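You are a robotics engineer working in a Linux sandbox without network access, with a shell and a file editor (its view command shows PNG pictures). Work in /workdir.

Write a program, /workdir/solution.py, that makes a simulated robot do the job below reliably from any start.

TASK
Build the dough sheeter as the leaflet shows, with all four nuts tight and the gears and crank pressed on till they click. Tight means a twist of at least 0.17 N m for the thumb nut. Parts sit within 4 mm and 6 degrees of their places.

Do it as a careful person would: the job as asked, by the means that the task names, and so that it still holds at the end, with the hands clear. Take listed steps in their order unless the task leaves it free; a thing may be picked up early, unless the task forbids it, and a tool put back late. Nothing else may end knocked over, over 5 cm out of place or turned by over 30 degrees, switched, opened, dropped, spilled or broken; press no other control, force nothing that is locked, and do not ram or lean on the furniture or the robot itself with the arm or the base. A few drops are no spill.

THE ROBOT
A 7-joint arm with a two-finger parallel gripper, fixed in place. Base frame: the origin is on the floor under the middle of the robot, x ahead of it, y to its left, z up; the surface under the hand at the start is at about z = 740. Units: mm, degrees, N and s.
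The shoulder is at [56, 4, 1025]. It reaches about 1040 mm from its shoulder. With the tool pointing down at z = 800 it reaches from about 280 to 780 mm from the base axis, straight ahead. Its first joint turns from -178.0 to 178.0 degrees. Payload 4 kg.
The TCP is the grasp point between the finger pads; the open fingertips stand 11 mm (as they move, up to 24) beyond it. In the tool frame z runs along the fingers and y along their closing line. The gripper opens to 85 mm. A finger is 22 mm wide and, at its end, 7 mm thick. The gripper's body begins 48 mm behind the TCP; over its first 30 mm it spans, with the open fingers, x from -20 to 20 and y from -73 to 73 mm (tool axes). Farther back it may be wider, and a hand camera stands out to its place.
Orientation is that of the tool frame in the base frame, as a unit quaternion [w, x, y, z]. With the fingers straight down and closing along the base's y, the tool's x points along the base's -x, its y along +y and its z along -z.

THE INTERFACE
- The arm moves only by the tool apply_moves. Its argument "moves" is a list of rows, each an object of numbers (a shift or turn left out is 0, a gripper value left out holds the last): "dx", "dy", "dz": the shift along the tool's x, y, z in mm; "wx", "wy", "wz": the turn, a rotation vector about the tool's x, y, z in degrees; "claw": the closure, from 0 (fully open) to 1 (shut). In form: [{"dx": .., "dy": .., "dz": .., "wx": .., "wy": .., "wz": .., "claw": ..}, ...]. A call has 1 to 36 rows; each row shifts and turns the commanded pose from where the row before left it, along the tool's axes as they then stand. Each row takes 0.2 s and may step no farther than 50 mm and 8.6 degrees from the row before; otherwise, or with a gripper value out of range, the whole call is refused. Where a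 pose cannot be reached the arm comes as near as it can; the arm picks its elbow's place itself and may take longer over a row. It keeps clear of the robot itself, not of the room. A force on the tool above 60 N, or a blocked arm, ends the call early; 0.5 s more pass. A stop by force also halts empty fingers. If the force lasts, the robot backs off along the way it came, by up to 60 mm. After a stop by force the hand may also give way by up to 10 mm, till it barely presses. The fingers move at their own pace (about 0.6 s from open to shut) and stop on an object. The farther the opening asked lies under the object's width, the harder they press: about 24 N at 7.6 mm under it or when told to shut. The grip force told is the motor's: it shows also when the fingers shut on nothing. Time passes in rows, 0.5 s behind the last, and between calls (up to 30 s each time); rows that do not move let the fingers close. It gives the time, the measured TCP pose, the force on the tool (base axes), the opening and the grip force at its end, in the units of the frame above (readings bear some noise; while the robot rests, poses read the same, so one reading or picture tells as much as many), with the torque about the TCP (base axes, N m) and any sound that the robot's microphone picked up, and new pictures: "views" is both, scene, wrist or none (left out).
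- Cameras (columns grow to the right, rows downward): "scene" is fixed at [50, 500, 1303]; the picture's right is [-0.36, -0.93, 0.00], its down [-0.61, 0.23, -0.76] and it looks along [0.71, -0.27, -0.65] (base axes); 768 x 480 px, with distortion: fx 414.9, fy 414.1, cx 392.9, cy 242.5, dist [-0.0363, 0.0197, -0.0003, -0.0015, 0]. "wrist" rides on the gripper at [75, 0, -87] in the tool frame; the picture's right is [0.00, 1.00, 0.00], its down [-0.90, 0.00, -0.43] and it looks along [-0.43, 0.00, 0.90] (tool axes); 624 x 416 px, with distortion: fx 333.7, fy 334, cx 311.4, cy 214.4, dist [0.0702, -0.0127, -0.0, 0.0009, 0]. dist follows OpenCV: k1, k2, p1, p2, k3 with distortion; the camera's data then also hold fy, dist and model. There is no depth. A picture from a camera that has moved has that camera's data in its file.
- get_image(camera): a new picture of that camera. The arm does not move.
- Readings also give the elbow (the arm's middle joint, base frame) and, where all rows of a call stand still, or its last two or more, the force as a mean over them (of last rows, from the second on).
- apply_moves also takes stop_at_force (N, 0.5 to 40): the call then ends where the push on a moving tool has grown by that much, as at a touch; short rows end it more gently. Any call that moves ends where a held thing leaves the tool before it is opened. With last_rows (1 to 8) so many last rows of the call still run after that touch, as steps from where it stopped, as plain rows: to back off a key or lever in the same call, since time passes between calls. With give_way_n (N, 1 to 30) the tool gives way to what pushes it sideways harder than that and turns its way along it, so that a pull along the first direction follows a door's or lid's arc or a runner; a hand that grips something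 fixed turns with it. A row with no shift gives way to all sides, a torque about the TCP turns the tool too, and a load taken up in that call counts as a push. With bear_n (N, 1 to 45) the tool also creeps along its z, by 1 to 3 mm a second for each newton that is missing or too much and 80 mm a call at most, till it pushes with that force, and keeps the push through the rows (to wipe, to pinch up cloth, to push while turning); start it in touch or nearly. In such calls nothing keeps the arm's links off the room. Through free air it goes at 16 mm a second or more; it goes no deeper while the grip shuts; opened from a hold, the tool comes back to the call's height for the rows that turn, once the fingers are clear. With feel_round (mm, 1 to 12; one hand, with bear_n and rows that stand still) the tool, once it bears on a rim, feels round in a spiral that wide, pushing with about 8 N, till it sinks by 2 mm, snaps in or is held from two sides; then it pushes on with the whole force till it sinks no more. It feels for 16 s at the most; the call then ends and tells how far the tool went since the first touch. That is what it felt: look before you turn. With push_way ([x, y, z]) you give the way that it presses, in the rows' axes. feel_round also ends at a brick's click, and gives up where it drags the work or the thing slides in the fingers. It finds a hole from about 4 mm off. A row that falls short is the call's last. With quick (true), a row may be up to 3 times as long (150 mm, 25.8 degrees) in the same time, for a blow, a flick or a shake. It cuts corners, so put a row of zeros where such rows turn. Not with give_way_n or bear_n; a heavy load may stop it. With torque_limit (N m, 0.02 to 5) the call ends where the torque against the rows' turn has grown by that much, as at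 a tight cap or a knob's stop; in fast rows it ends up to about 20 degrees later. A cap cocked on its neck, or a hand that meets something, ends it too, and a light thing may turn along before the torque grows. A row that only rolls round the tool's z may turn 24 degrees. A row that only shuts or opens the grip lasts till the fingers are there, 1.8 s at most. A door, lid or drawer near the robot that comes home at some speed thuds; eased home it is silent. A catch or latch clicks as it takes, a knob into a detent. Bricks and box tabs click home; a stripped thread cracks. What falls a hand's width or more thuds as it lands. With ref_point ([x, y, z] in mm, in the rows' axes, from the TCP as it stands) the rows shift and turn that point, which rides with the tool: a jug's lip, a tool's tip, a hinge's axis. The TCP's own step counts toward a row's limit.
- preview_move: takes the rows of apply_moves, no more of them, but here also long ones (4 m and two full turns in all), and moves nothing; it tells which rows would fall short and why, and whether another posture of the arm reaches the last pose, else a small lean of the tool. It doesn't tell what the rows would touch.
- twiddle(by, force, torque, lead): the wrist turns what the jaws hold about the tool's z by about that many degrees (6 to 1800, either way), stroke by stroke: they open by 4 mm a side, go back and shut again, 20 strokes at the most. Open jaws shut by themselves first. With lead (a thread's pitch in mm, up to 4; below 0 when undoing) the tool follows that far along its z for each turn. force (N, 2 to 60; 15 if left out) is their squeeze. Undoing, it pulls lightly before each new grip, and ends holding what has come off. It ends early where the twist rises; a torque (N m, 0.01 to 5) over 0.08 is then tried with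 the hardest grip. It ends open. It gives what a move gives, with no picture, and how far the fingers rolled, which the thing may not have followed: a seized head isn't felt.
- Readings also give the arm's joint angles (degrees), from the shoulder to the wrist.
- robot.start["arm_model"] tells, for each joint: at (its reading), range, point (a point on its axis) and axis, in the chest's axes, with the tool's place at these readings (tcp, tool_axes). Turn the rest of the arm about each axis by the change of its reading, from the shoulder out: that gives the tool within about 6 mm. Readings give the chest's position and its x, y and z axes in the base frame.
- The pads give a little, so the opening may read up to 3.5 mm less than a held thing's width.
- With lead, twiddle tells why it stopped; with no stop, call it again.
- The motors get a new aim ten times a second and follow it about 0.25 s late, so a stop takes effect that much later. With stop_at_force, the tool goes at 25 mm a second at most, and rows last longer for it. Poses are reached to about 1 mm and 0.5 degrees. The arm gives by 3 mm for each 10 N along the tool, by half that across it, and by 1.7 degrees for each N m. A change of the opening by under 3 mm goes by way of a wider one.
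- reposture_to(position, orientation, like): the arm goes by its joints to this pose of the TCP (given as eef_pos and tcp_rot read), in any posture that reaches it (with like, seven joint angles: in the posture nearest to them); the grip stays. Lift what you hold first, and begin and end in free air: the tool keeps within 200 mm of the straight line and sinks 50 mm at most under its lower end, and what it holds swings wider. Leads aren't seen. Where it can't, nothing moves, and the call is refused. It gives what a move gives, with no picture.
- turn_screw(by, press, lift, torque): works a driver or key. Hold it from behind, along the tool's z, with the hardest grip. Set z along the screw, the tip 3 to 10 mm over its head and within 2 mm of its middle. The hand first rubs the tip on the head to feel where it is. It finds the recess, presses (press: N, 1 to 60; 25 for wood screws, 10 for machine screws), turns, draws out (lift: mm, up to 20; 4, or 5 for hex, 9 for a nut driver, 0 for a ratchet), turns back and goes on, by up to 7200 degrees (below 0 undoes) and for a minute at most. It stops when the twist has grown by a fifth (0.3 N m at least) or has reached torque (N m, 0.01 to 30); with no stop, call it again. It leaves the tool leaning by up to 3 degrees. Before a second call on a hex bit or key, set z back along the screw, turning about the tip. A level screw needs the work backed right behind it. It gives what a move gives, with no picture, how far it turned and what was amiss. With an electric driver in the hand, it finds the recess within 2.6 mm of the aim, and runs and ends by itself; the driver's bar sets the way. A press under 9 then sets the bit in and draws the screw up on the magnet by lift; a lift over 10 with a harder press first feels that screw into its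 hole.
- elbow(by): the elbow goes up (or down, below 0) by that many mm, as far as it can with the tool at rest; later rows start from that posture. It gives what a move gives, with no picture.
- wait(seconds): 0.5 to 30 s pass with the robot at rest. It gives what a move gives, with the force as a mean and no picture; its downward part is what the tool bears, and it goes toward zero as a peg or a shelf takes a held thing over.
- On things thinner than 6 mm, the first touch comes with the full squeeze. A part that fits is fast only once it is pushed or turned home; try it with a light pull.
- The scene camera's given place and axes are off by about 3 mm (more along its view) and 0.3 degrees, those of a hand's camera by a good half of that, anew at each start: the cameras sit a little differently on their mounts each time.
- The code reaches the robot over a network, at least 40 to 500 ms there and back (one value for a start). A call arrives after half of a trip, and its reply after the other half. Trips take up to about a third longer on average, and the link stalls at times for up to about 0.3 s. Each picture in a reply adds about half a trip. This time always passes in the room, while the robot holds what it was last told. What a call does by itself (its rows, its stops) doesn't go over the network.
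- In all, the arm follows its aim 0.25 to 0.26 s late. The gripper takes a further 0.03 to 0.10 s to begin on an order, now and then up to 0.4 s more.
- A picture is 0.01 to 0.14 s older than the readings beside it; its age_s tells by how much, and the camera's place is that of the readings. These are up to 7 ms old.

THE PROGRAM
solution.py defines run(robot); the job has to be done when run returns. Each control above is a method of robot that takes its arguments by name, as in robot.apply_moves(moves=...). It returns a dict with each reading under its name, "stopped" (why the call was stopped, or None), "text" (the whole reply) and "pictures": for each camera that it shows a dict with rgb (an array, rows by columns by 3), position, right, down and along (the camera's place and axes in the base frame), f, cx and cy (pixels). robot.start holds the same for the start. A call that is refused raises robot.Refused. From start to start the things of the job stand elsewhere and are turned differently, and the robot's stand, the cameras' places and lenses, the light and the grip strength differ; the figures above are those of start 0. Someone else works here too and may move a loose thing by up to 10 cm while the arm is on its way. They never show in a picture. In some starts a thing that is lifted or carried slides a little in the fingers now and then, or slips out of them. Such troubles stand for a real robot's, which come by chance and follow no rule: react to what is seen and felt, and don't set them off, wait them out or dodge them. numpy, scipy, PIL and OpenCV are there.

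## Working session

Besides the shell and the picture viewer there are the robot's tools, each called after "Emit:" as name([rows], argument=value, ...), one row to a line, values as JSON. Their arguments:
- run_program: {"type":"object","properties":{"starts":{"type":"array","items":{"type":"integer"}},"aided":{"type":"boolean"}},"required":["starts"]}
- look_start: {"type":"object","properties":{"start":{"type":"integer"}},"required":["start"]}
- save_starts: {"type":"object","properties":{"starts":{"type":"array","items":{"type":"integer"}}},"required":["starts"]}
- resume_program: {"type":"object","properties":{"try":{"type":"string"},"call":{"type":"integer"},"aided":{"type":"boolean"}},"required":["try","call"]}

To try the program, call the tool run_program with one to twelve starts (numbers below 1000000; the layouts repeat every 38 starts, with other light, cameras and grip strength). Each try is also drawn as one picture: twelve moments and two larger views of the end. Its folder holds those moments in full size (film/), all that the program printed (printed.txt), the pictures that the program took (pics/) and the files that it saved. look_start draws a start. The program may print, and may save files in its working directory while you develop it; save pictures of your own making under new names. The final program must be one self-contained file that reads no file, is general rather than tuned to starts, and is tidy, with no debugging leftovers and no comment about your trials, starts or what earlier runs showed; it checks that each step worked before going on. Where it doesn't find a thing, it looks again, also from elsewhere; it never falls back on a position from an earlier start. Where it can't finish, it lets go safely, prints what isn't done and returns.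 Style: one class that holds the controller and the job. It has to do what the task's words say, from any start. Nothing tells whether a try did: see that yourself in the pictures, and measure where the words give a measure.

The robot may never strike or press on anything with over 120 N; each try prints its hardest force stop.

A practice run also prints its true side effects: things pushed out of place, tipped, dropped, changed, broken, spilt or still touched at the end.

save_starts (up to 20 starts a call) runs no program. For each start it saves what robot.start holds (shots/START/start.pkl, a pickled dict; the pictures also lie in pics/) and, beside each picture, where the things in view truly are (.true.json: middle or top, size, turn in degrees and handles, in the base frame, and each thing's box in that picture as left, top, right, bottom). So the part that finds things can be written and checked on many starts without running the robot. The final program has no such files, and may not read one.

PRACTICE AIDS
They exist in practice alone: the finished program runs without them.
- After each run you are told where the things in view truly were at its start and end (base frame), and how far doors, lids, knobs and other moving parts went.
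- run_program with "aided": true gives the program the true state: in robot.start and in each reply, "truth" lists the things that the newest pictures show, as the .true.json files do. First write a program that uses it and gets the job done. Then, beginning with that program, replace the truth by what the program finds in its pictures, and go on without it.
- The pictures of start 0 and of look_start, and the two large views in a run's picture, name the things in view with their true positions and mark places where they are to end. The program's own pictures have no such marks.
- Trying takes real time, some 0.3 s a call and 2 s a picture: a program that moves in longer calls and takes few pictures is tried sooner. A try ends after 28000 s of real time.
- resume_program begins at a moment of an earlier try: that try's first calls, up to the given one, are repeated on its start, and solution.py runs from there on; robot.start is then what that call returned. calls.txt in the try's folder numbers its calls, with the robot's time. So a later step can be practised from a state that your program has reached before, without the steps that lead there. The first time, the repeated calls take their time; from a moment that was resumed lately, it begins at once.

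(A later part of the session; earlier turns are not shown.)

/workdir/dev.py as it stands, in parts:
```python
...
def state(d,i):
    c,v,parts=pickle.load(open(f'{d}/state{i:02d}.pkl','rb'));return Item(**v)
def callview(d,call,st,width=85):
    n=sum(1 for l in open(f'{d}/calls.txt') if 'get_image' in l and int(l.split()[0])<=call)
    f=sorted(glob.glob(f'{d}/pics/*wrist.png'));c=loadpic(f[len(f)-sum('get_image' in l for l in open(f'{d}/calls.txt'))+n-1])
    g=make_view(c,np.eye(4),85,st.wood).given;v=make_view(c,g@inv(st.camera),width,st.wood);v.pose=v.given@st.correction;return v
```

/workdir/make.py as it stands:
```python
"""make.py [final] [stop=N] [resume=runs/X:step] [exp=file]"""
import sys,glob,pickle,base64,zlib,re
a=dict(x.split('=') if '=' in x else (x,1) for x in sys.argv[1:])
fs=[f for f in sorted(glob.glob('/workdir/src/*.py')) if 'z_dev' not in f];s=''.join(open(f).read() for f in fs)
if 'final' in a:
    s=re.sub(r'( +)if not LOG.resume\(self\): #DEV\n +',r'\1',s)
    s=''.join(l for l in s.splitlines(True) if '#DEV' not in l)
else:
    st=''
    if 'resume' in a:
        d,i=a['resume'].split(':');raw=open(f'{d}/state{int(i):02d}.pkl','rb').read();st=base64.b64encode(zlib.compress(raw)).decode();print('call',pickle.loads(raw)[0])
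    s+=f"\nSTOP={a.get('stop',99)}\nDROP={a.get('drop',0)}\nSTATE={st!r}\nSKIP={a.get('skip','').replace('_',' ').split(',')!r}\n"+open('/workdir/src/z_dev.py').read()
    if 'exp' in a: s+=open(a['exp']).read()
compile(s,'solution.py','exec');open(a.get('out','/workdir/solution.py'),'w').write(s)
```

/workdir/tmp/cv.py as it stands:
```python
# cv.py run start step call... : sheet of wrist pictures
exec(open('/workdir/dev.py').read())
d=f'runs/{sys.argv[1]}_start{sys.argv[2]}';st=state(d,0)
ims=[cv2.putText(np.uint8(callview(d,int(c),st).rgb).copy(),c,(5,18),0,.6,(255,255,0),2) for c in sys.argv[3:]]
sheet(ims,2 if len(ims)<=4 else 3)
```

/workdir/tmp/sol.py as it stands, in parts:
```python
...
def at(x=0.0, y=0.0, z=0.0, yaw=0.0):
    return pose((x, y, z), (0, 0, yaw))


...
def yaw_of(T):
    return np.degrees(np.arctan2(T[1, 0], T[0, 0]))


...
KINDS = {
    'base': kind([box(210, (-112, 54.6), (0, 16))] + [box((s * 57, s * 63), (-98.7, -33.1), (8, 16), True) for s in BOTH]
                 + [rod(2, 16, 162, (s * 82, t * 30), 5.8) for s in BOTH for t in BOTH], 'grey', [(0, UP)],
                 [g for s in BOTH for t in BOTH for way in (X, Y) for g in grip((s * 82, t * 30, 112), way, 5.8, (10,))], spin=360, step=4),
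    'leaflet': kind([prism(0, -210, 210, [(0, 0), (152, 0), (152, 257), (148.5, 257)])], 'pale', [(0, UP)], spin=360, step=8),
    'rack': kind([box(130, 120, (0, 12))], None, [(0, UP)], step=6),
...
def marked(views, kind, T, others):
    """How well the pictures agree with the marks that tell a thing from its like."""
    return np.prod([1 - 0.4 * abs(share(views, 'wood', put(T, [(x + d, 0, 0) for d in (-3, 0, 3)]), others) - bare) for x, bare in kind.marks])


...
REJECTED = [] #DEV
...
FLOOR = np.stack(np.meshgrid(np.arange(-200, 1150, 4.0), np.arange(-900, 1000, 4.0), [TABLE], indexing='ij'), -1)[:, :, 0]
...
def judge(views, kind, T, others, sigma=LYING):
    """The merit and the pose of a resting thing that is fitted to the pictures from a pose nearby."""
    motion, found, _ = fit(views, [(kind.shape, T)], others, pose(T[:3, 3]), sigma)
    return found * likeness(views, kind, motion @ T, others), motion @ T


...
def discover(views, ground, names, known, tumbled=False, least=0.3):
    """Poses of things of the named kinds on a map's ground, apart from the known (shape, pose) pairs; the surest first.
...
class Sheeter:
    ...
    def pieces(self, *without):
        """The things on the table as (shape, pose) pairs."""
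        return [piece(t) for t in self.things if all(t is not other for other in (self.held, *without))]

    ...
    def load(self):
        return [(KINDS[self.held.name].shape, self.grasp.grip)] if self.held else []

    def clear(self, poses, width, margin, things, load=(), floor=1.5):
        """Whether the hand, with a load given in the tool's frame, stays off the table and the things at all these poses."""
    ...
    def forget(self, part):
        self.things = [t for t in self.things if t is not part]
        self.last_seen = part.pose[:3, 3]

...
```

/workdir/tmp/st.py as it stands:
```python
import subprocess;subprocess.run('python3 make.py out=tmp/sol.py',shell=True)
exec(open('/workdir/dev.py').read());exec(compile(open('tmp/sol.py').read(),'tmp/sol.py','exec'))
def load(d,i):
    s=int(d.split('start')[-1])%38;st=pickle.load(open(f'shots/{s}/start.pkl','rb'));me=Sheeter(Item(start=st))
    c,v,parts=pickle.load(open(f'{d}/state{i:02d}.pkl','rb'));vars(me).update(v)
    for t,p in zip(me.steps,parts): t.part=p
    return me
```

```bash
cd /workdir; seg(){ awk "/STEP $2 /{f=1} /STEP $(($2+1)) /{f=0} f" runs/024_start$1/log.txt; }; grep -n -B8 -A4 "above 60\|74 N\|too high\|force on the tool" runs/024_start66/log.txt | cut -c1-260 | head -40; for s in 66 56 57 60; do echo == $s; seg $s 12 | grep "found t\|TROUBLE\|TESTDROP\|nudge\|grasp\|truth" | cut -c1-200 | uniq -f3| head -24; done
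```

```text
712-[580 1314s 1524r] grasp black gear [-41.94 303.61  53.85   8.28   5.6  -55.91] opening 64.6 [7.72 0.   9.75]
713-[581 1315s 1524r]    mv 1 w65  [ 295.5 -167.1  866.2] e [ 0.  -0.1  0.1] 0.0 F [-0.5, 0.2, 0.4] M [0.0, 0.01, -0.01] w 64.4 q [30, 126, -24, 46, -30] 
714-[582 1316s 1525r]    mv 5   [ 291.3 -158.7  816.1] e [-1.  -1.5 -1.1] 0.1 F [0.3, -0.5, -0.1] M [0.0, 0.01, -0.02] w 64.4 q [25, 131, -32, 36, -22] 
715-[583 1317s 1526r]    mv 1   [ 291.7 -156.9  817.3] e [-0.6  0.3  0.1] 0.2 F [-0.8, -0.8, 0.6] M [0.03, 0.02, 0.0] w 64.4 q [25, 131, -32, 36, -22] 
716-[584 1319s 1527r]    mv 9  stop=10 [ 293.5 -149.8  774.5] e [ 0.2 -0.1  0.5] 0.2 F [0.3, 0.0, -0.1] M [-0.01, -0.02, -0.03] w 64.4 q [18, 134, -41, 27, -15] 
717-[585 1321s 1529r]    mv 1 w0  [ 293.5 -149.8  774.7] e [ 0.2 -0.1  0.7] 0.2 F [0.6, 0.7, 0.1] M [0.0, 0.0, -0.01] w 47.9 q [18, 134, -41, 27, -15] 
718-[586 1322s 1530r]    mv 4   [ 293.4 -149.4  799.1] e [0.1 0.3 1.1] 0.2 F [0.7, -0.1, 0.2] M [0.0, 0.01, 0.01] w 47.9 q [22, 133, -36, 32, -20] 
719-[586 1322s 1533r] TESTDROP 7 36
720:[588 1333s 1546r]    mv 40   [329.5 231.5 893.1] e [ 0.4  7.  41.1] 2.8 F [-1.7, 0.0, 7.5] M [-0.24, -0.12, -0.05] w 26.9 q [-30, 103, 26, 69, 66] stops so far: 1, the hardest at 74 N | stopped in row 3: the force on the tool passed its limit at 74 N (the 
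721-[588 1333s 1546r] TROUBLE the black gear slipped out
722:[589 1337s 1549r]    mv 15 w85  [307.9 298.8 973.7] e [-0.1  0.2 -3.5] 0.4 F [0.5, 0.3, -1.0] M [0.0, -0.01, -0.02] w 84.9 q [-30, 102, 10, 62, 49] heard: thud, thud, thud | stops so far: 1, the hardest at 74 N
723:[591 1343s 1553r]    mv 23 w85  [401.  181.7 977.5] e [-0.4 -1.3  0.3] 0.2 F [-1.0, 0.4, 0.2] M [0.02, 0.01, 0.02] w 84.9 q [0, 103, 0, 62, -58] stops so far: 1, the hardest at 74 N
724-[592 1343s 1554r] truth
725-[592 1343s 1555r] found black gear:[253. 284. 748.]:[-1.  0.  0.]:0.67
726:[593 1347s 1557r]    mv 16 w85  [274.2 281.2 867.4] e [-1.9 -0.7  0.1] 0.3 F [-0.5, 0.7, -0.2] M [0.01, 0.0, -0.02] w 84.9 q [-10, 118, 6, 40, -62] stops so far: 1, the hardest at 74 N
727:[595 1352s 1560r]    mv 20 w85  [242.9 304.3 868.5] e [-0.3 -1.   1.2] 0.2 F [-0.4, 0.1, 0.4] M [-0.02, 0.03, -0.01] w 84.9 q [-42, 118, 26, 44, 30] stops so far: 1, the hardest at 74 N
728-[596 1352s 1563r] found black gear:[253. 284. 748.]:[-1. -0.  0.]:0.59
729-[596 1352s 1563r] truth
730:[597 1358s 1567r]    mv 18 w85  [166.8 295.5 826.1] e [-1.3  0.4  0.7] 0.4 F [-0.6, -0.1, 0.1] M [-0.01, 0.02, 0.01] w 84.9 q [-32, 124, 64, 76, 0] stops so far: 1, the hardest at 74 N
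731-[598 1358s 1568r] again black gear [3.34 0.4 ] -0.09 merit [0.64 0.65]
732:[599 1362s 1571r]    mv 9 w85  [187.5 335.8 826.2] e [-1.  -0.8  0.8] 0.1 F [-0.3, 0.3, -0.3] M [0.0, -0.02, -0.05] w 84.9 q [-27, 98, 48, 86, 9] stops so far: 1, the hardest at 74 N
733-[600 1362s 1572r] again black gear [ 0.01 -1.54] 0.34 merit [0.65 0.65]
734-[600 1362s 1572r] grasp black gear [ 90.36 434.1  -61.69 -39.62  30.5   52.41] opening 64.6 [16.86  0.   12.95]
735:[601 1363s 1572r]    mv 1 w65  [187.4 335.7 826.2] e [-1.1 -0.9  0.8] 0.2 F [-0.7, -0.4, 0.1] M [0.03, 0.0, 0.02] w 63.9 q [-27, 98, 48, 86, 9] stops so far: 1, the hardest at 74 N
736:[602 1364s 1573r]    mv 5   [225.2 303.9 785.9] e [-1.2 -1.7  0.8] 0.4 F [0.1, 0.5, -0.5] M [-0.01, 0.02, 0.01] w 63.9 q [-24, 105, 53, 78, 5] stops so far: 1, the hardest at 74 N
737:[603 1365s 1574r]    mv 1   [225.9 306.3 785.9] e [-0.5  0.7  0.8] 0.3 F [0.0, -1.5, 0.6] M [0.04, 0.01, 0.01] w 63.9 q [-24, 105, 54, 78, 5] stops so far: 1, the hardest at 74 N
738:[604 1367s 1575r]    mv 7  stop=10 [246.4 291.5 764.8] e [0.3 0.9 0.4] 0.3 F [0.5, -0.4, -0.6] M [0.05, 0.0, 0.02] w 63.9 q [-22, 108, 57, 75, 3] stops so far: 1, the hardest at 74 N
739:[605 1368s 1576r]    mv 1 w0  [246.2 291.7 765. ] e [0.1 1.1 0.6] 0.3 F [-0.6, 0.5, 0.0] M [-0.01, 0.02, 0.02] w 48.0 q [-22, 108, 57, 75, 3] stops so far: 1, the hardest at 74 N
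740:[606 1370s 1578r]    mv 4   [246.6 291.6 789.4] e [0.5 1.  1. ] 0.2 F [0.3, 0.6, 0.6] M [0.0, 0.0, 0.02] w 48.0 q [-23, 108, 55, 76, 5] stops so far: 1, the hardest at 74 N
741:[607 1376s 1583r]    mv 28   [322.2 232.7 855.7] e [-0.4  1.1  0.7] 0.5 F [0.8, 1.2, -0.4] M [0.02, -0.05, -0.02] w 48.0 q [16, 107, 26, 62, -120] stops so far: 1, the hardest at 74 N
742-[608 1376s 1584r] in hand [-0.61  0.16 -0.05] [0.01 0.03 0.15] found 0.54
743-[608 1376s 1584r]   wide [ 2.76  0.3  -4.51] [0.03 0.15 0.25] found 0.54 merit 0.54
744-[608 1376s 1584r]   wide [ 3.1   0.26 -4.25] [0.01 2.4  0.29] found 0.45 merit 0.44
745-[608 1376s 1584r] base [-2.72  0.41] -0.01 found 0.61 of 623
746-[608 1376s 1584r] host steel roller [-0.23 -0.04  0.03] [0. 0. 0.] found 0.52 of 37
747:[609 1378s 1585r]    mv 2  stop=10 [327.5 226.1 855.6] e [0.3 0.4 0.3] 0.3 F [-0.6, 0.3, -1.2] M [0.05, 0.0, -0.01] w 48.0 q [16, 108, 27, 62, -120] stops so far: 1, the hardest at 74 N
748:[610 1380s 1589r]    mv 7  stop=7 [330.3 225.1 855.6] e [-4.3  6.2  0.3] 0.3 F [-0.5, 0.8, 0.1] M [0.02, 0.04, -0.01] w 48.0 q [16, 108, 27, 61, -120] stops so far: 1, the hardest at 74 N | stopped in row 7: FORCE; 
749:[611 1387s 1607r]    mv 3  bear=8 feel=3 [352.6 202.  851.3] e [ 22.3 -23.1  -4.3] 0.5 F [-0.8, 0.9, -2.2] M [-0.01, -0.04, -0.01] w 48.0 q [18, 110, 29, 58, -118] the tool went since the first touch: [22.0, -23.1, -4.6] | heard: snap | stops so far: 1, th
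750-[611 1387s 1607r] entered -31.59862815181953
751:[612 1389s 1611r]    mv 4  stop=7 [352.7 202.1 851.2] e [-3.5  3.4 -0.1] 0.1 F [-1.0, 0.2, -2.3] M [-0.04, -0.02, -0.05] w 48.0 q [18, 110, 29, 58, -118] stops so far: 1, the hardest at 74 N | stopped in row 4: FORCE; 
== 66
[436 824s 876r] grasp thumb nut [ 40.51 560.8   52.5    0.    -0.     4.51] opening 40.4 [-0.   0.  19.5]
[441 832s 883r] TESTDROP 5 21
[448 845s 895r] TROUBLE the thumb nut is not in its place
[452 854s 903r] truth thumb nut:[293.0, 362.0, 748.0]:y-51.0:t0 thumb nut:[564.0, 309.0, 748.0]:y-73.0:t0
[452 854s 903r] found thumb nut:[563. 307. 749.]:[-0.  0.  1.]:0.73
[457 867s 914r] truth thumb nut:[293.0, 362.0, 748.0]:y-51.0:t0 thumb nut:[564.0, 309.0, 748.0]:y-73.0:t0
[457 867s 919r] found thumb nut:[422.  65. 768.]:[-1. -0.  0.]:0.63
[461 881s 929r] found thumb nut:[451.  49. 768.]:[-1. -0. -0.]:0.47
[461 881s 940r] TROUBLE there is no grip on the thumb nut
[465 901s 953r] truth thumb nut:[293.0, 362.0, 748.0]:y-51.0:t0 thumb nut:[564.0, 309.0, 748.0]:y-73.0:t0
[465 901s 961r] found thumb nut:[445.  91. 768.]:[-1. -0.  0.]:0.63
[469 915s 971r] found thumb nut:[441. 115. 767.]:[-0.74  0.    0.67]:0.35
[469 915s 971r] truth
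[469 915s 979r] TROUBLE there is no grip on the thumb nut
[473 930s 991r] truth thumb nut:[293.0, 362.0, 748.0]:y-51.0:t0 thumb nut:[564.0, 309.0, 748.0]:y-73.0:t0
[473 930s 1002r] found thumb nut:[247.  30. 751.]:[-0.74 -0.    0.67]:0.50
[477 950s 1015r] truth thumb nut:[293.0, 362.0, 748.0]:y-51.0:t0 thumb nut:[564.0, 309.0, 748.0]:y-73.0:t0
[477 950s 1023r] found thumb nut:[564. 302. 752.]:[-0.53  0.61  0.58]:0.49
[481 970s 1037r] found thumb nut:[563. 308. 749.]:[0. 0. 1.]:0.70
[483 974s 1042r] grasp thumb nut [ 31.45 589.78  52.5    0.    -0.    -1.44] opening 40.4 [-0.   0.  19.5]
== 56
[538 1157s 1166r] grasp thumb nut [ 42.6  447.43  52.7    0.    -0.     2.39] opening 40.4 [-0.   0.  19.5]
[544 1166s 1174r] TESTDROP 16 22
[551 1180s 1187r] TROUBLE the thumb nut is not in its place
[555 1191s 1194r] truth thumb nut:[584.0, 125.0, 765.0]:y-132.0:t0 thumb nut:[383.0, 368.0, 748.0]:y-166.0:t0
[555 1191s 1200r] found thumb nut:[434. 142. 768.]:[-1.  0.  0.]:0.58
[559 1206s 1212r] truth thumb nut:[584.0, 125.0, 765.0]:y-132.0:t0 thumb nut:[383.0, 368.0, 748.0]:y-166.0:t0
[559 1206s 1219r] found thumb nut:[430. 130. 768.]:[-1.  0.  0.]:0.52
[587 1259s 1265r] truth thumb nut:[584.0, 125.0, 765.0]:y-132.0:t0 thumb nut:[383.0, 368.0, 748.0]:y-166.0:t0
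[587 1259s 1286r] found thumb nut:[474. 110. 767.]:[-0.74  0.    0.67]:0.45
[591 1290s 1304r] found thumb nut:[498.  97. 767.]:[-0.74 -0.    0.67]:0.36
[591 1290s 1304r] truth
[591 1290s 1311r] TROUBLE there is no grip on the thumb nut
[595 1306s 1322r] truth thumb nut:[584.0, 125.0, 765.0]:y-132.0:t0 thumb nut:[383.0, 368.0, 748.0]:y-166.0:t0
[595 1306s 1329r] found thumb nut:[476.  65. 768.]:[-1.  0. -0.]:0.55
[599 1320s 1339r] found thumb nut:[492.  43. 768.]:[-1.  0.  0.]:0.47
[599 1320s 1339r] truth
[599 1320s 1346r] nudge thumb nut [ -27.24  323.63  -52.35   52.37   -2.52 -124.13] [  9.84 -36.71   0.  ]
[611 1356s 1368r] truth thumb nut:[584.0, 125.0, 765.0]:y-132.0:t0 thumb nut:[383.0, 368.0, 748.0]:y-166.0:t0
[611 1356s 1374r] found thumb nut:[495.  51. 768.]:[-1.  0. -0.]:0.47
[615 1370s 1385r] found thumb nut:[500.  33. 768.]:[-1. -0. -0.]:0.50
[615 1370s 1385r] truth
[617 1386s 1407r] grasp crank [ -8.86 368.94  52.5   -0.    -0.   -73.53] opening 38 [29.  58.  17.5]
[629 1409s 1437r] TROUBLE there is no grip on the thumb nut
[633 1430s 1452r] truth thumb nut:[584.0, 125.0, 765.0]:y-132.0:t0 thumb nut:[383.0, 368.0, 748.0]:y-166.0:t0
== 57
[563 1248s 1175r] grasp thumb nut [ 38.11 712.79  52.6    0.    -0.     6.95] opening 40.4 [-0.   0.  19.5]
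[569 1258s 1182r] TESTDROP 12 19
[576 1272s 1195r] TROUBLE the thumb nut is not in its place
[580 1283s 1204r] truth thumb nut:[500.0, 492.0, 748.0]:y-107.0:t0 thumb nut:[261.0, 461.0, 748.0]:y177.0:t0
[580 1283s 1211r] found thumb nut:[616. 210. 768.]:[-1. -0.  0.]:0.48
[584 1298s 1222r] found thumb nut:[614. 188. 768.]:[-1. -0.  0.]:0.44
[584 1298s 1222r] truth
[584 1298s 1225r] nudge thumb nut [ 33.8  697.93   5.7  -30.64  20.51 -33.8 ] [-73.   0.   0.]
[596 1334s 1246r] truth thumb nut:[500.0, 492.0, 748.0]:y-107.0:t0 thumb nut:[261.0, 461.0, 748.0]:y177.0:t0
[596 1334s 1253r] found thumb nut:[581. 108. 768.]:[-1.  0. -0.]:0.42
[600 1348s 1263r] found thumb nut:[610. 135. 768.]:[-1.  0.  0.]:0.43
[600 1348s 1263r] truth
[600 1348s 1267r] TROUBLE there is no grip on the thumb nut
[604 1361s 1274r] truth thumb nut:[500.0, 492.0, 748.0]:y-107.0:t0 thumb nut:[261.0, 461.0, 748.0]:y177.0:t0
[604 1361s 1279r] found thumb nut:[604. 203. 768.]:[-1.  0. -0.]:0.51
[608 1376s 1291r] found thumb nut:[613. 184. 768.]:[-1. -0.  0.]:0.37
[608 1376s 1291r] truth
[608 1376s 1295r] nudge thumb nut [ 45.16 484.65 -54.4  -50.68 -13.43  14.84] [-19.   -32.91   0.  ]
[618 1409s 1318r] truth thumb nut:[500.0, 492.0, 748.0]:y-107.0:t0 thumb nut:[261.0, 461.0, 748.0]:y177.0:t0
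[618 1409s 1324r] found thumb nut:[615. 210. 768.]:[-1. -0.  0.]:0.44
[622 1424s 1336r] found thumb nut:[615. 190. 768.]:[-1. -0.  0.]:0.45
[622 1424s 1336r] truth
[622 1424s 1340r] nudge thumb nut [ 33.94 699.38   5.7  -30.59  20.58 146.06] [-73.   0.   0.]
[634 1461s 1364r] truth thumb nut:[500.0, 492.0, 748.0]:y-107.0:t0 thumb nut:[261.0, 461.0, 748.0]:y177.0:t0
== 60
[293 576s 622r] grasp thumb nut [ 33.38 618.94  52.7    0.    -0.    -3.44] opening 40.4 [-0.   0.  19.5]
[299 585s 629r] TESTDROP 1 19
[306 599s 642r] TROUBLE the thumb nut is not in its place
[310 609s 650r] truth thumb nut:[577.0, 331.0, 748.0]:y24.0:t0 thumb nut:[402.0, 637.0, 748.0]:y28.0:t0
[310 609s 662r] found thumb nut:[510.  59. 768.]:[-1.  0.  0.]:0.63
[314 624s 672r] found thumb nut:[511.  75. 768.]:[-1. -0.  0.]:0.38
[314 624s 672r] truth
[314 624s 676r] TROUBLE there is no grip on the thumb nut
[318 637s 685r] truth thumb nut:[577.0, 331.0, 748.0]:y24.0:t0 thumb nut:[402.0, 637.0, 748.0]:y28.0:t0
[318 637s 695r] found thumb nut:[420.  59. 768.]:[-1.  0. -0.]:0.40
[322 654s 706r] truth thumb nut:[577.0, 331.0, 748.0]:y24.0:t0 thumb nut:[402.0, 637.0, 748.0]:y28.0:t0
[322 654s 713r] found thumb nut:[572.  47. 767.]:[-0.74  0.    0.67]:0.39
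[326 668s 724r] found thumb nut:[554.  28. 768.]:[-1. -0.  0.]:0.63
[326 668s 731r] TROUBLE there is no grip on the thumb nut
[330 684s 743r] truth thumb nut:[577.0, 331.0, 748.0]:y24.0:t0 thumb nut:[402.0, 637.0, 748.0]:y28.0:t0
[330 684s 747r] found thumb nut:[598. 109. 768.]:[-1. -0.  0.]:0.41
[334 698s 757r] found thumb nut:[593.  95. 768.]:[-1.  0.  0.]:0.41
[334 698s 757r] truth
[334 698s 761r] nudge thumb nut [ 32.35 670.31 -54.3  -44.29  28.06 -32.35] [-73.   0.   0.]
[346 733s 783r] truth thumb nut:[577.0, 331.0, 748.0]:y24.0:t0 thumb nut:[402.0, 637.0, 748.0]:y28.0:t0
[346 733s 793r] found thumb nut:[555.   8. 768.]:[-1. -0. -0.]:0.56
[350 749s 805r] truth thumb nut:[577.0, 331.0, 748.0]:y24.0:t0 thumb nut:[402.0, 637.0, 748.0]:y28.0:t0
[350 749s 811r] found thumb nut:[577. 327. 754.]:[ 0.72 -0.03  0.69]:0.54
[379 804s 860r] truth thumb nut:[577.0, 331.0, 748.0]:y24.0:t0 thumb nut:[402.0, 637.0, 748.0]:y28.0:t0
```

```bash
cd /workdir; export OMP_NUM_THREADS=1; cat runs/024_start61/calls.txt | cut -c1-400; cat runs/024_start61/log.txt; python3 - <<'E'
import pickle,numpy as np
for s in range(38):
    st=pickle.load(open(f'shots/{s}/start.pkl','rb'));print(s,st['eef_pos'],np.round(st['joint angles']).astype(int).tolist(),np.round(st['tcp_rot'],2).tolist())
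print(st['arm_model']['range'])
E
cat dev.py | head -40
```

```text
1 1.5 s apply_moves
[1 2s 1r]    mv 3   [ 369.6  272.6 1113.5] e [-0.6 -0.4  0.4] 0.2 F [-0.1, -0.2, 0.8] M [0.01, -0.02, -0.02] w 85.1 q [-10, 78, 2, 88, 136] 
0 [425.1, -67.5, 1067.5] [-137, -40, -78, 92, -39, 97, -122] [0.0, 0.0, 1.0, 0.0]
1 [540.1, -62.4, 1010.5] [20, 29, 45, 81, -21, 78, -154] [0.0, 0.0, 1.0, 0.0]
2 [440.8, -130.8, 1064.6] [0, 13, 24, 89, -5, 79, -155] [0.0, 0.0, 1.0, 0.0]
3 [521.1, -154.2, 1017.6] [7, 29, 41, 80, -19, 78, -145] [0.0, 0.0, 1.0, 0.0]
4 [381.3, 327.7, 999.5] [40, 23, -8, 86, 3, 71, 132] [0.0, 0.0, 1.0, 0.0]
5 [433.6, -79.4, 1092.4] [18, 10, 37, 88, -6, 84, -161] [0.0, 0.0, 1.0, 0.0]
6 [444.0, 119.8, 1048.7] [-26, 24, -63, 89, 22, 80, 141] [0.0, 0.0, 1.0, 0.0]
7 [457.0, -50.6, 1059.9] [120, -45, 79, 91, 44, 97, 142] [0.0, 0.0, 1.0, 0.0]
8 [540.8, -54.3, 986.3] [20, 30, 42, 84, -20, 74, -155] [0.0, -0.0, 1.0, 0.0]
9 [459.6, 21.3, 1078.1] [-46, 39, -92, 85, 40, 95, 137] [0.0, 0.0, 1.0, 0.0]
10 [483.9, 247.6, 999.7] [16, 29, -22, 79, 11, 74, 141] [0.0, 0.0, 1.0, 0.0]
11 [379.9, 301.3, 1012.8] [39, 20, -5, 89, 2, 72, 135] [-0.0, 0.0, 1.0, 0.0]
12 [422.5, -197.8, 1093.4] [-2, 15, 36, 83, -9, 85, -142] [0.0, 0.0, 1.0, 0.0]
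13 [427.9, 168.4, 1056.2] [-1, 16, -34, 88, 9, 78, 146] [0.0, 0.0, 1.0, 0.0]
14 [449.2, -98.6, 1031.0] [16, 16, 40, 94, -10, 74, -154] [0.0, 0.0, 1.0, 0.0]
15 [449.7, -95.9, 1054.5] [13, 14, 35, 91, -8, 78, -157] [0.0, 0.0, 1.0, 0.0]
16 [454.5, 70.7, 1091.6] [-33, 23, -65, 83, 21, 87, 150] [0.0, 0.0, 1.0, 0.0]
17 [347.1, 393.9, 985.3] [53, 27, -1, 82, 1, 70, 126] [0.0, 0.0, 1.0, 0.0]
18 [315.0, 334.9, 1043.9] [51, 16, -2, 88, 1, 76, 127] [0.0, 0.0, 1.0, 0.0]
19 [438.8, 137.2, 1037.8] [-22, 24, -61, 91, 22, 78, 138] [0.0, 0.0, 1.0, 0.0]
20 [471.3, -217.1, 1059.7] [-2, 24, 42, 78, -16, 83, -138] [0.0, -0.0, 1.0, 0.0]
21 [440.1, -104.3, 1086.9] [15, 12, 38, 87, -8, 83, -156] [0.0, 0.0, 1.0, 0.0]
22 [442.5, -123.4, 1080.1] [-4, 12, 18, 86, -4, 82, -158] [0.0, 0.0, 1.0, 0.0]
23 [348.0, 300.7, 1009.9] [45, 17, -1, 94, 0, 70, 134] [0.0, 0.0, 1.0, 0.0]
24 [250.6, 385.4, 1016.1] [63, 18, -1, 90, 0, 72, 116] [0.0, 0.0, 1.0, 0.0]
25 [309.8, 339.6, 1022.7] [52, 17, -2, 91, 0, 72, 126] [0.0, 0.0, 1.0, 0.0]
26 [351.0, 297.0, 1087.4] [43, 14, -3, 82, 1, 84, 134] [0.0, 0.0, 1.0, 0.0]
27 [526.1, -7.9, 987.0] [-35, 36, -58, 85, 31, 76, 154] [0.0, 0.0, 1.0, 0.0]
28 [455.1, 66.5, 1028.8] [-34, 26, -64, 92, 24, 77, 147] [0.0, 0.0, 1.0, 0.0]
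29 [493.2, -228.2, 1036.6] [-5, 28, 37, 76, -17, 81, -138] [0.0, 0.0, 1.0, 0.0]
30 [432.3, -157.0, 1060.4] [-4, 14, 25, 89, -6, 78, -151] [0.0, 0.0, 1.0, 0.0]
31 [282.3, 310.8, 1022.4] [50, 12, -6, 98, 1, 70, 124] [0.0, 0.0, 1.0, 0.0]
32 [395.7, 271.1, 996.8] [27, 20, -16, 92, 6, 69, 136] [0.0, 0.0, 1.0, 0.0]
33 [459.9, 1.7, 1024.7] [-48, 49, -98, 93, 49, 94, 130] [0.0, 0.0, 1.0, 0.0]
34 [429.1, 165.1, 1044.2] [-3, 17, -36, 90, 10, 76, 146] [0.0, 0.0, 1.0, 0.0]
35 [458.6, 124.0, 1046.5] [-23, 27, -62, 87, 24, 81, 140] [0.0, 0.0, 1.0, 0.0]
36 [459.5, 22.7, 1064.0] [-45, 42, -95, 87, 42, 95, 134] [0.0, 0.0, 1.0, 0.0]
37 [435.2, -147.9, 1057.9] [-2, 14, 26, 90, -6, 78, -152] [0.0, 0.0, 1.0, 0.0]
[[-175.0, 175.0], [-126.0, 126.0], [-175.0, 175.0], [2.0, 145.0], [-175.0, 175.0], [-117.0, 117.0], [-175.0, 175.0]]
import numpy as np, cv2, json, pickle, glob, time, sys, os
from PIL import Image
np.set_printoptions(suppress=True,precision=2,linewidth=170)
for _f in sorted(glob.glob('/workdir/src/[0abc]_*.py')): exec(compile(open(_f).read(),_f,'exec'))
def loadpic(f):
    c=json.load(open(f[:-3]+'json'));c['rgb']=np.array(Image.open(f).convert('RGB'));return c
def sheet(ims,cols,path='/workdir/tmp/a.png'):
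    ims=list(ims)
    while len(ims)%cols: ims.append(np.zeros_like(ims[0]))
    Image.fromarray(np.vstack([np.hstack(ims[i:i+cols]) for i in range(0,len(ims),cols)])).save(path)
def runviews(d,sel=slice(None),width=85):
    fs=sorted(glob.glob(f'{d}/pics/*wrist.png'));c0=loadpic(fs[0]);wood=wood_colour(c0['rgb']);v0=make_view(c0,np.eye(4),85,wood)
    st=pickle.load(open(f"/workdir/shots/{int(d.split('start')[-1])}/start.pkl",'rb'));T0=np.eye(4);T0[:3,:3]=Rotation.from_quat(np.roll(st['tcp_rot'],-1)).as_matrix();T0[:3,3]=st['eef_pos']
    M=inv(v0.given)@T0;out=[]
    for f in fs[sel]:
        c=loadpic(f);g=make_view(c,np.eye(4),85,wood).given;out.append(make_view(c,g@M,width,wood))
    return out
def draw(v,pieces,others=(),scale=1,col=(0,255,0),im=None):
    if im is None: im=cv2.resize(np.uint8(v.rgb),None,fx=scale,fy=scale,interpolation=cv2.INTER_CUBIC)
    if pieces:
        P,_=edges_of(v,list(pieces),list(others))
        for p in (project(v,put(inv(v.pose),P))+.5)*scale-.5: cv2.circle(im,(int(p[0]*16),int(p[1]*16)),10,col,-1,cv2.LINE_AA,4)
    return im
def yaw_of(T): return np.degrees(np.arctan2(T[1,0],T[0,0]))
def closeup(v,pieces,others=(),size=360,half=None,col=(0,255,0),centre=None):
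    sh,T=pieces[0];q=put(inv(v.pose)@T,sh.middle) if centre is None else put(inv(v.pose),centre);m=project(v,q);s=size/(2*(half or sh.radius*1.25)*v.K[0,0]/q[2])
    M=np.array([[s,0,size/2-s*m[0]],[0,s,size/2-s*m[1]]]);im=cv2.warpAffine(np.uint8(v.rgb),M,(size,size),flags=cv2.INTER_CUBIC)
    P,_=edges_of(v,list(pieces),list(others))
    for p in project(v,put(inv(v.pose),P))*s+M[:,2]: cv2.circle(im,(int(p[0]*16),int(p[1]*16)),14,col,-1,cv2.LINE_AA,4)
    return im
def state(d,i):
    c,v,parts=pickle.load(open(f'{d}/state{i:02d}.pkl','rb'));return Item(**v)
def callview(d,call,st,width=85):
    n=sum(1 for l in open(f'{d}/calls.txt') if 'get_image' in l and int(l.split()[0])<=call)
    f=sorted(glob.glob(f'{d}/pics/*wrist.png'));c=loadpic(f[len(f)-sum('get_image' in l for l in open(f'{d}/calls.txt'))+n-1])
    g=make_view(c,np.eye(4),85,st.wood).given;v=make_view(c,g@inv(st.camera),width,st.wood);v.pose=v.given@st.correction;return v
```

```bash
cd /workdir; export OMP_NUM_THREADS=1; python3 tmp/cv.py 024 64 159 161 193 195 221 223; cat > tmp/t9.py <<'E'
exec(open('tmp/st.py').read())
d='runs/024_start64';me=load(d,4);st=state(d,4)
p=[t for t in me.things if t.name=='white roller'][0];me.forget(p)
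for calls in((159,161),(193,195),(221,223)):
    vs=[callview(d,k,st) for k in calls];REJECTED.clear()
    known=me.pieces(*(t for t in me.things if t.name=='rack'))
    f=discover(vs,me.table*(np.linalg.norm(FLOOR-(541,-100,740),axis=2)<150),['white roller'],known,tumbled=True)
    print(calls,[(T[:3,3].round(),round(yaw_of(T)),round(m,2)) for n,T,m in f],[(T[:3,3].round(),round(yaw_of(T)),round(m,2),c) for n,T,m,c in REJECTED[:5]])
    k=KINDS['white roller']
    for y in(134,-46):
        m,T=judge(vs,k,at(541,-99.5,760,y),known);print(y,round(m,2),T[:3,3].round(),round(marked(vs,k,T,known),2))
E
python3 tmp/t9.py
```

```text
(159, 161) [] [(array([560.,   1., 776.]), -10, np.float64(0.17), False), (array([557.,   1., 782.]), -10, np.float64(0.16), False), (array([561.,   1., 770.]), -10, np.float64(0.15), True), (array([572.,  -1., 759.]), 170, np.float64(0.15), True), (array([566.,   0., 762.]), -10, np.float64(0.15), True)]
134 0.04 [ 540. -103.  760.] 0.61
-46 0.04 [ 540. -103.  760.] 0.64
(193, 195) [] [(array([607.,   1., 764.]), -9, np.float64(0.18), True), (array([605.,  14., 782.]), -8, np.float64(0.17), False), (array([604.,  10., 776.]), -10, np.float64(0.17), False), (array([605.,  10., 776.]), -10, np.float64(0.17), False), (array([611.,   4., 769.]), -5, np.float64(0.17), True)]
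134 0.06 [544. -95. 760.] 0.61
-46 0.07 [544. -95. 760.] 0.64
(221, 223) [] []
134 0.0 [ 541. -100.  760.] 0.64
-46 0.0 [ 541. -100.  760.] 0.64
```

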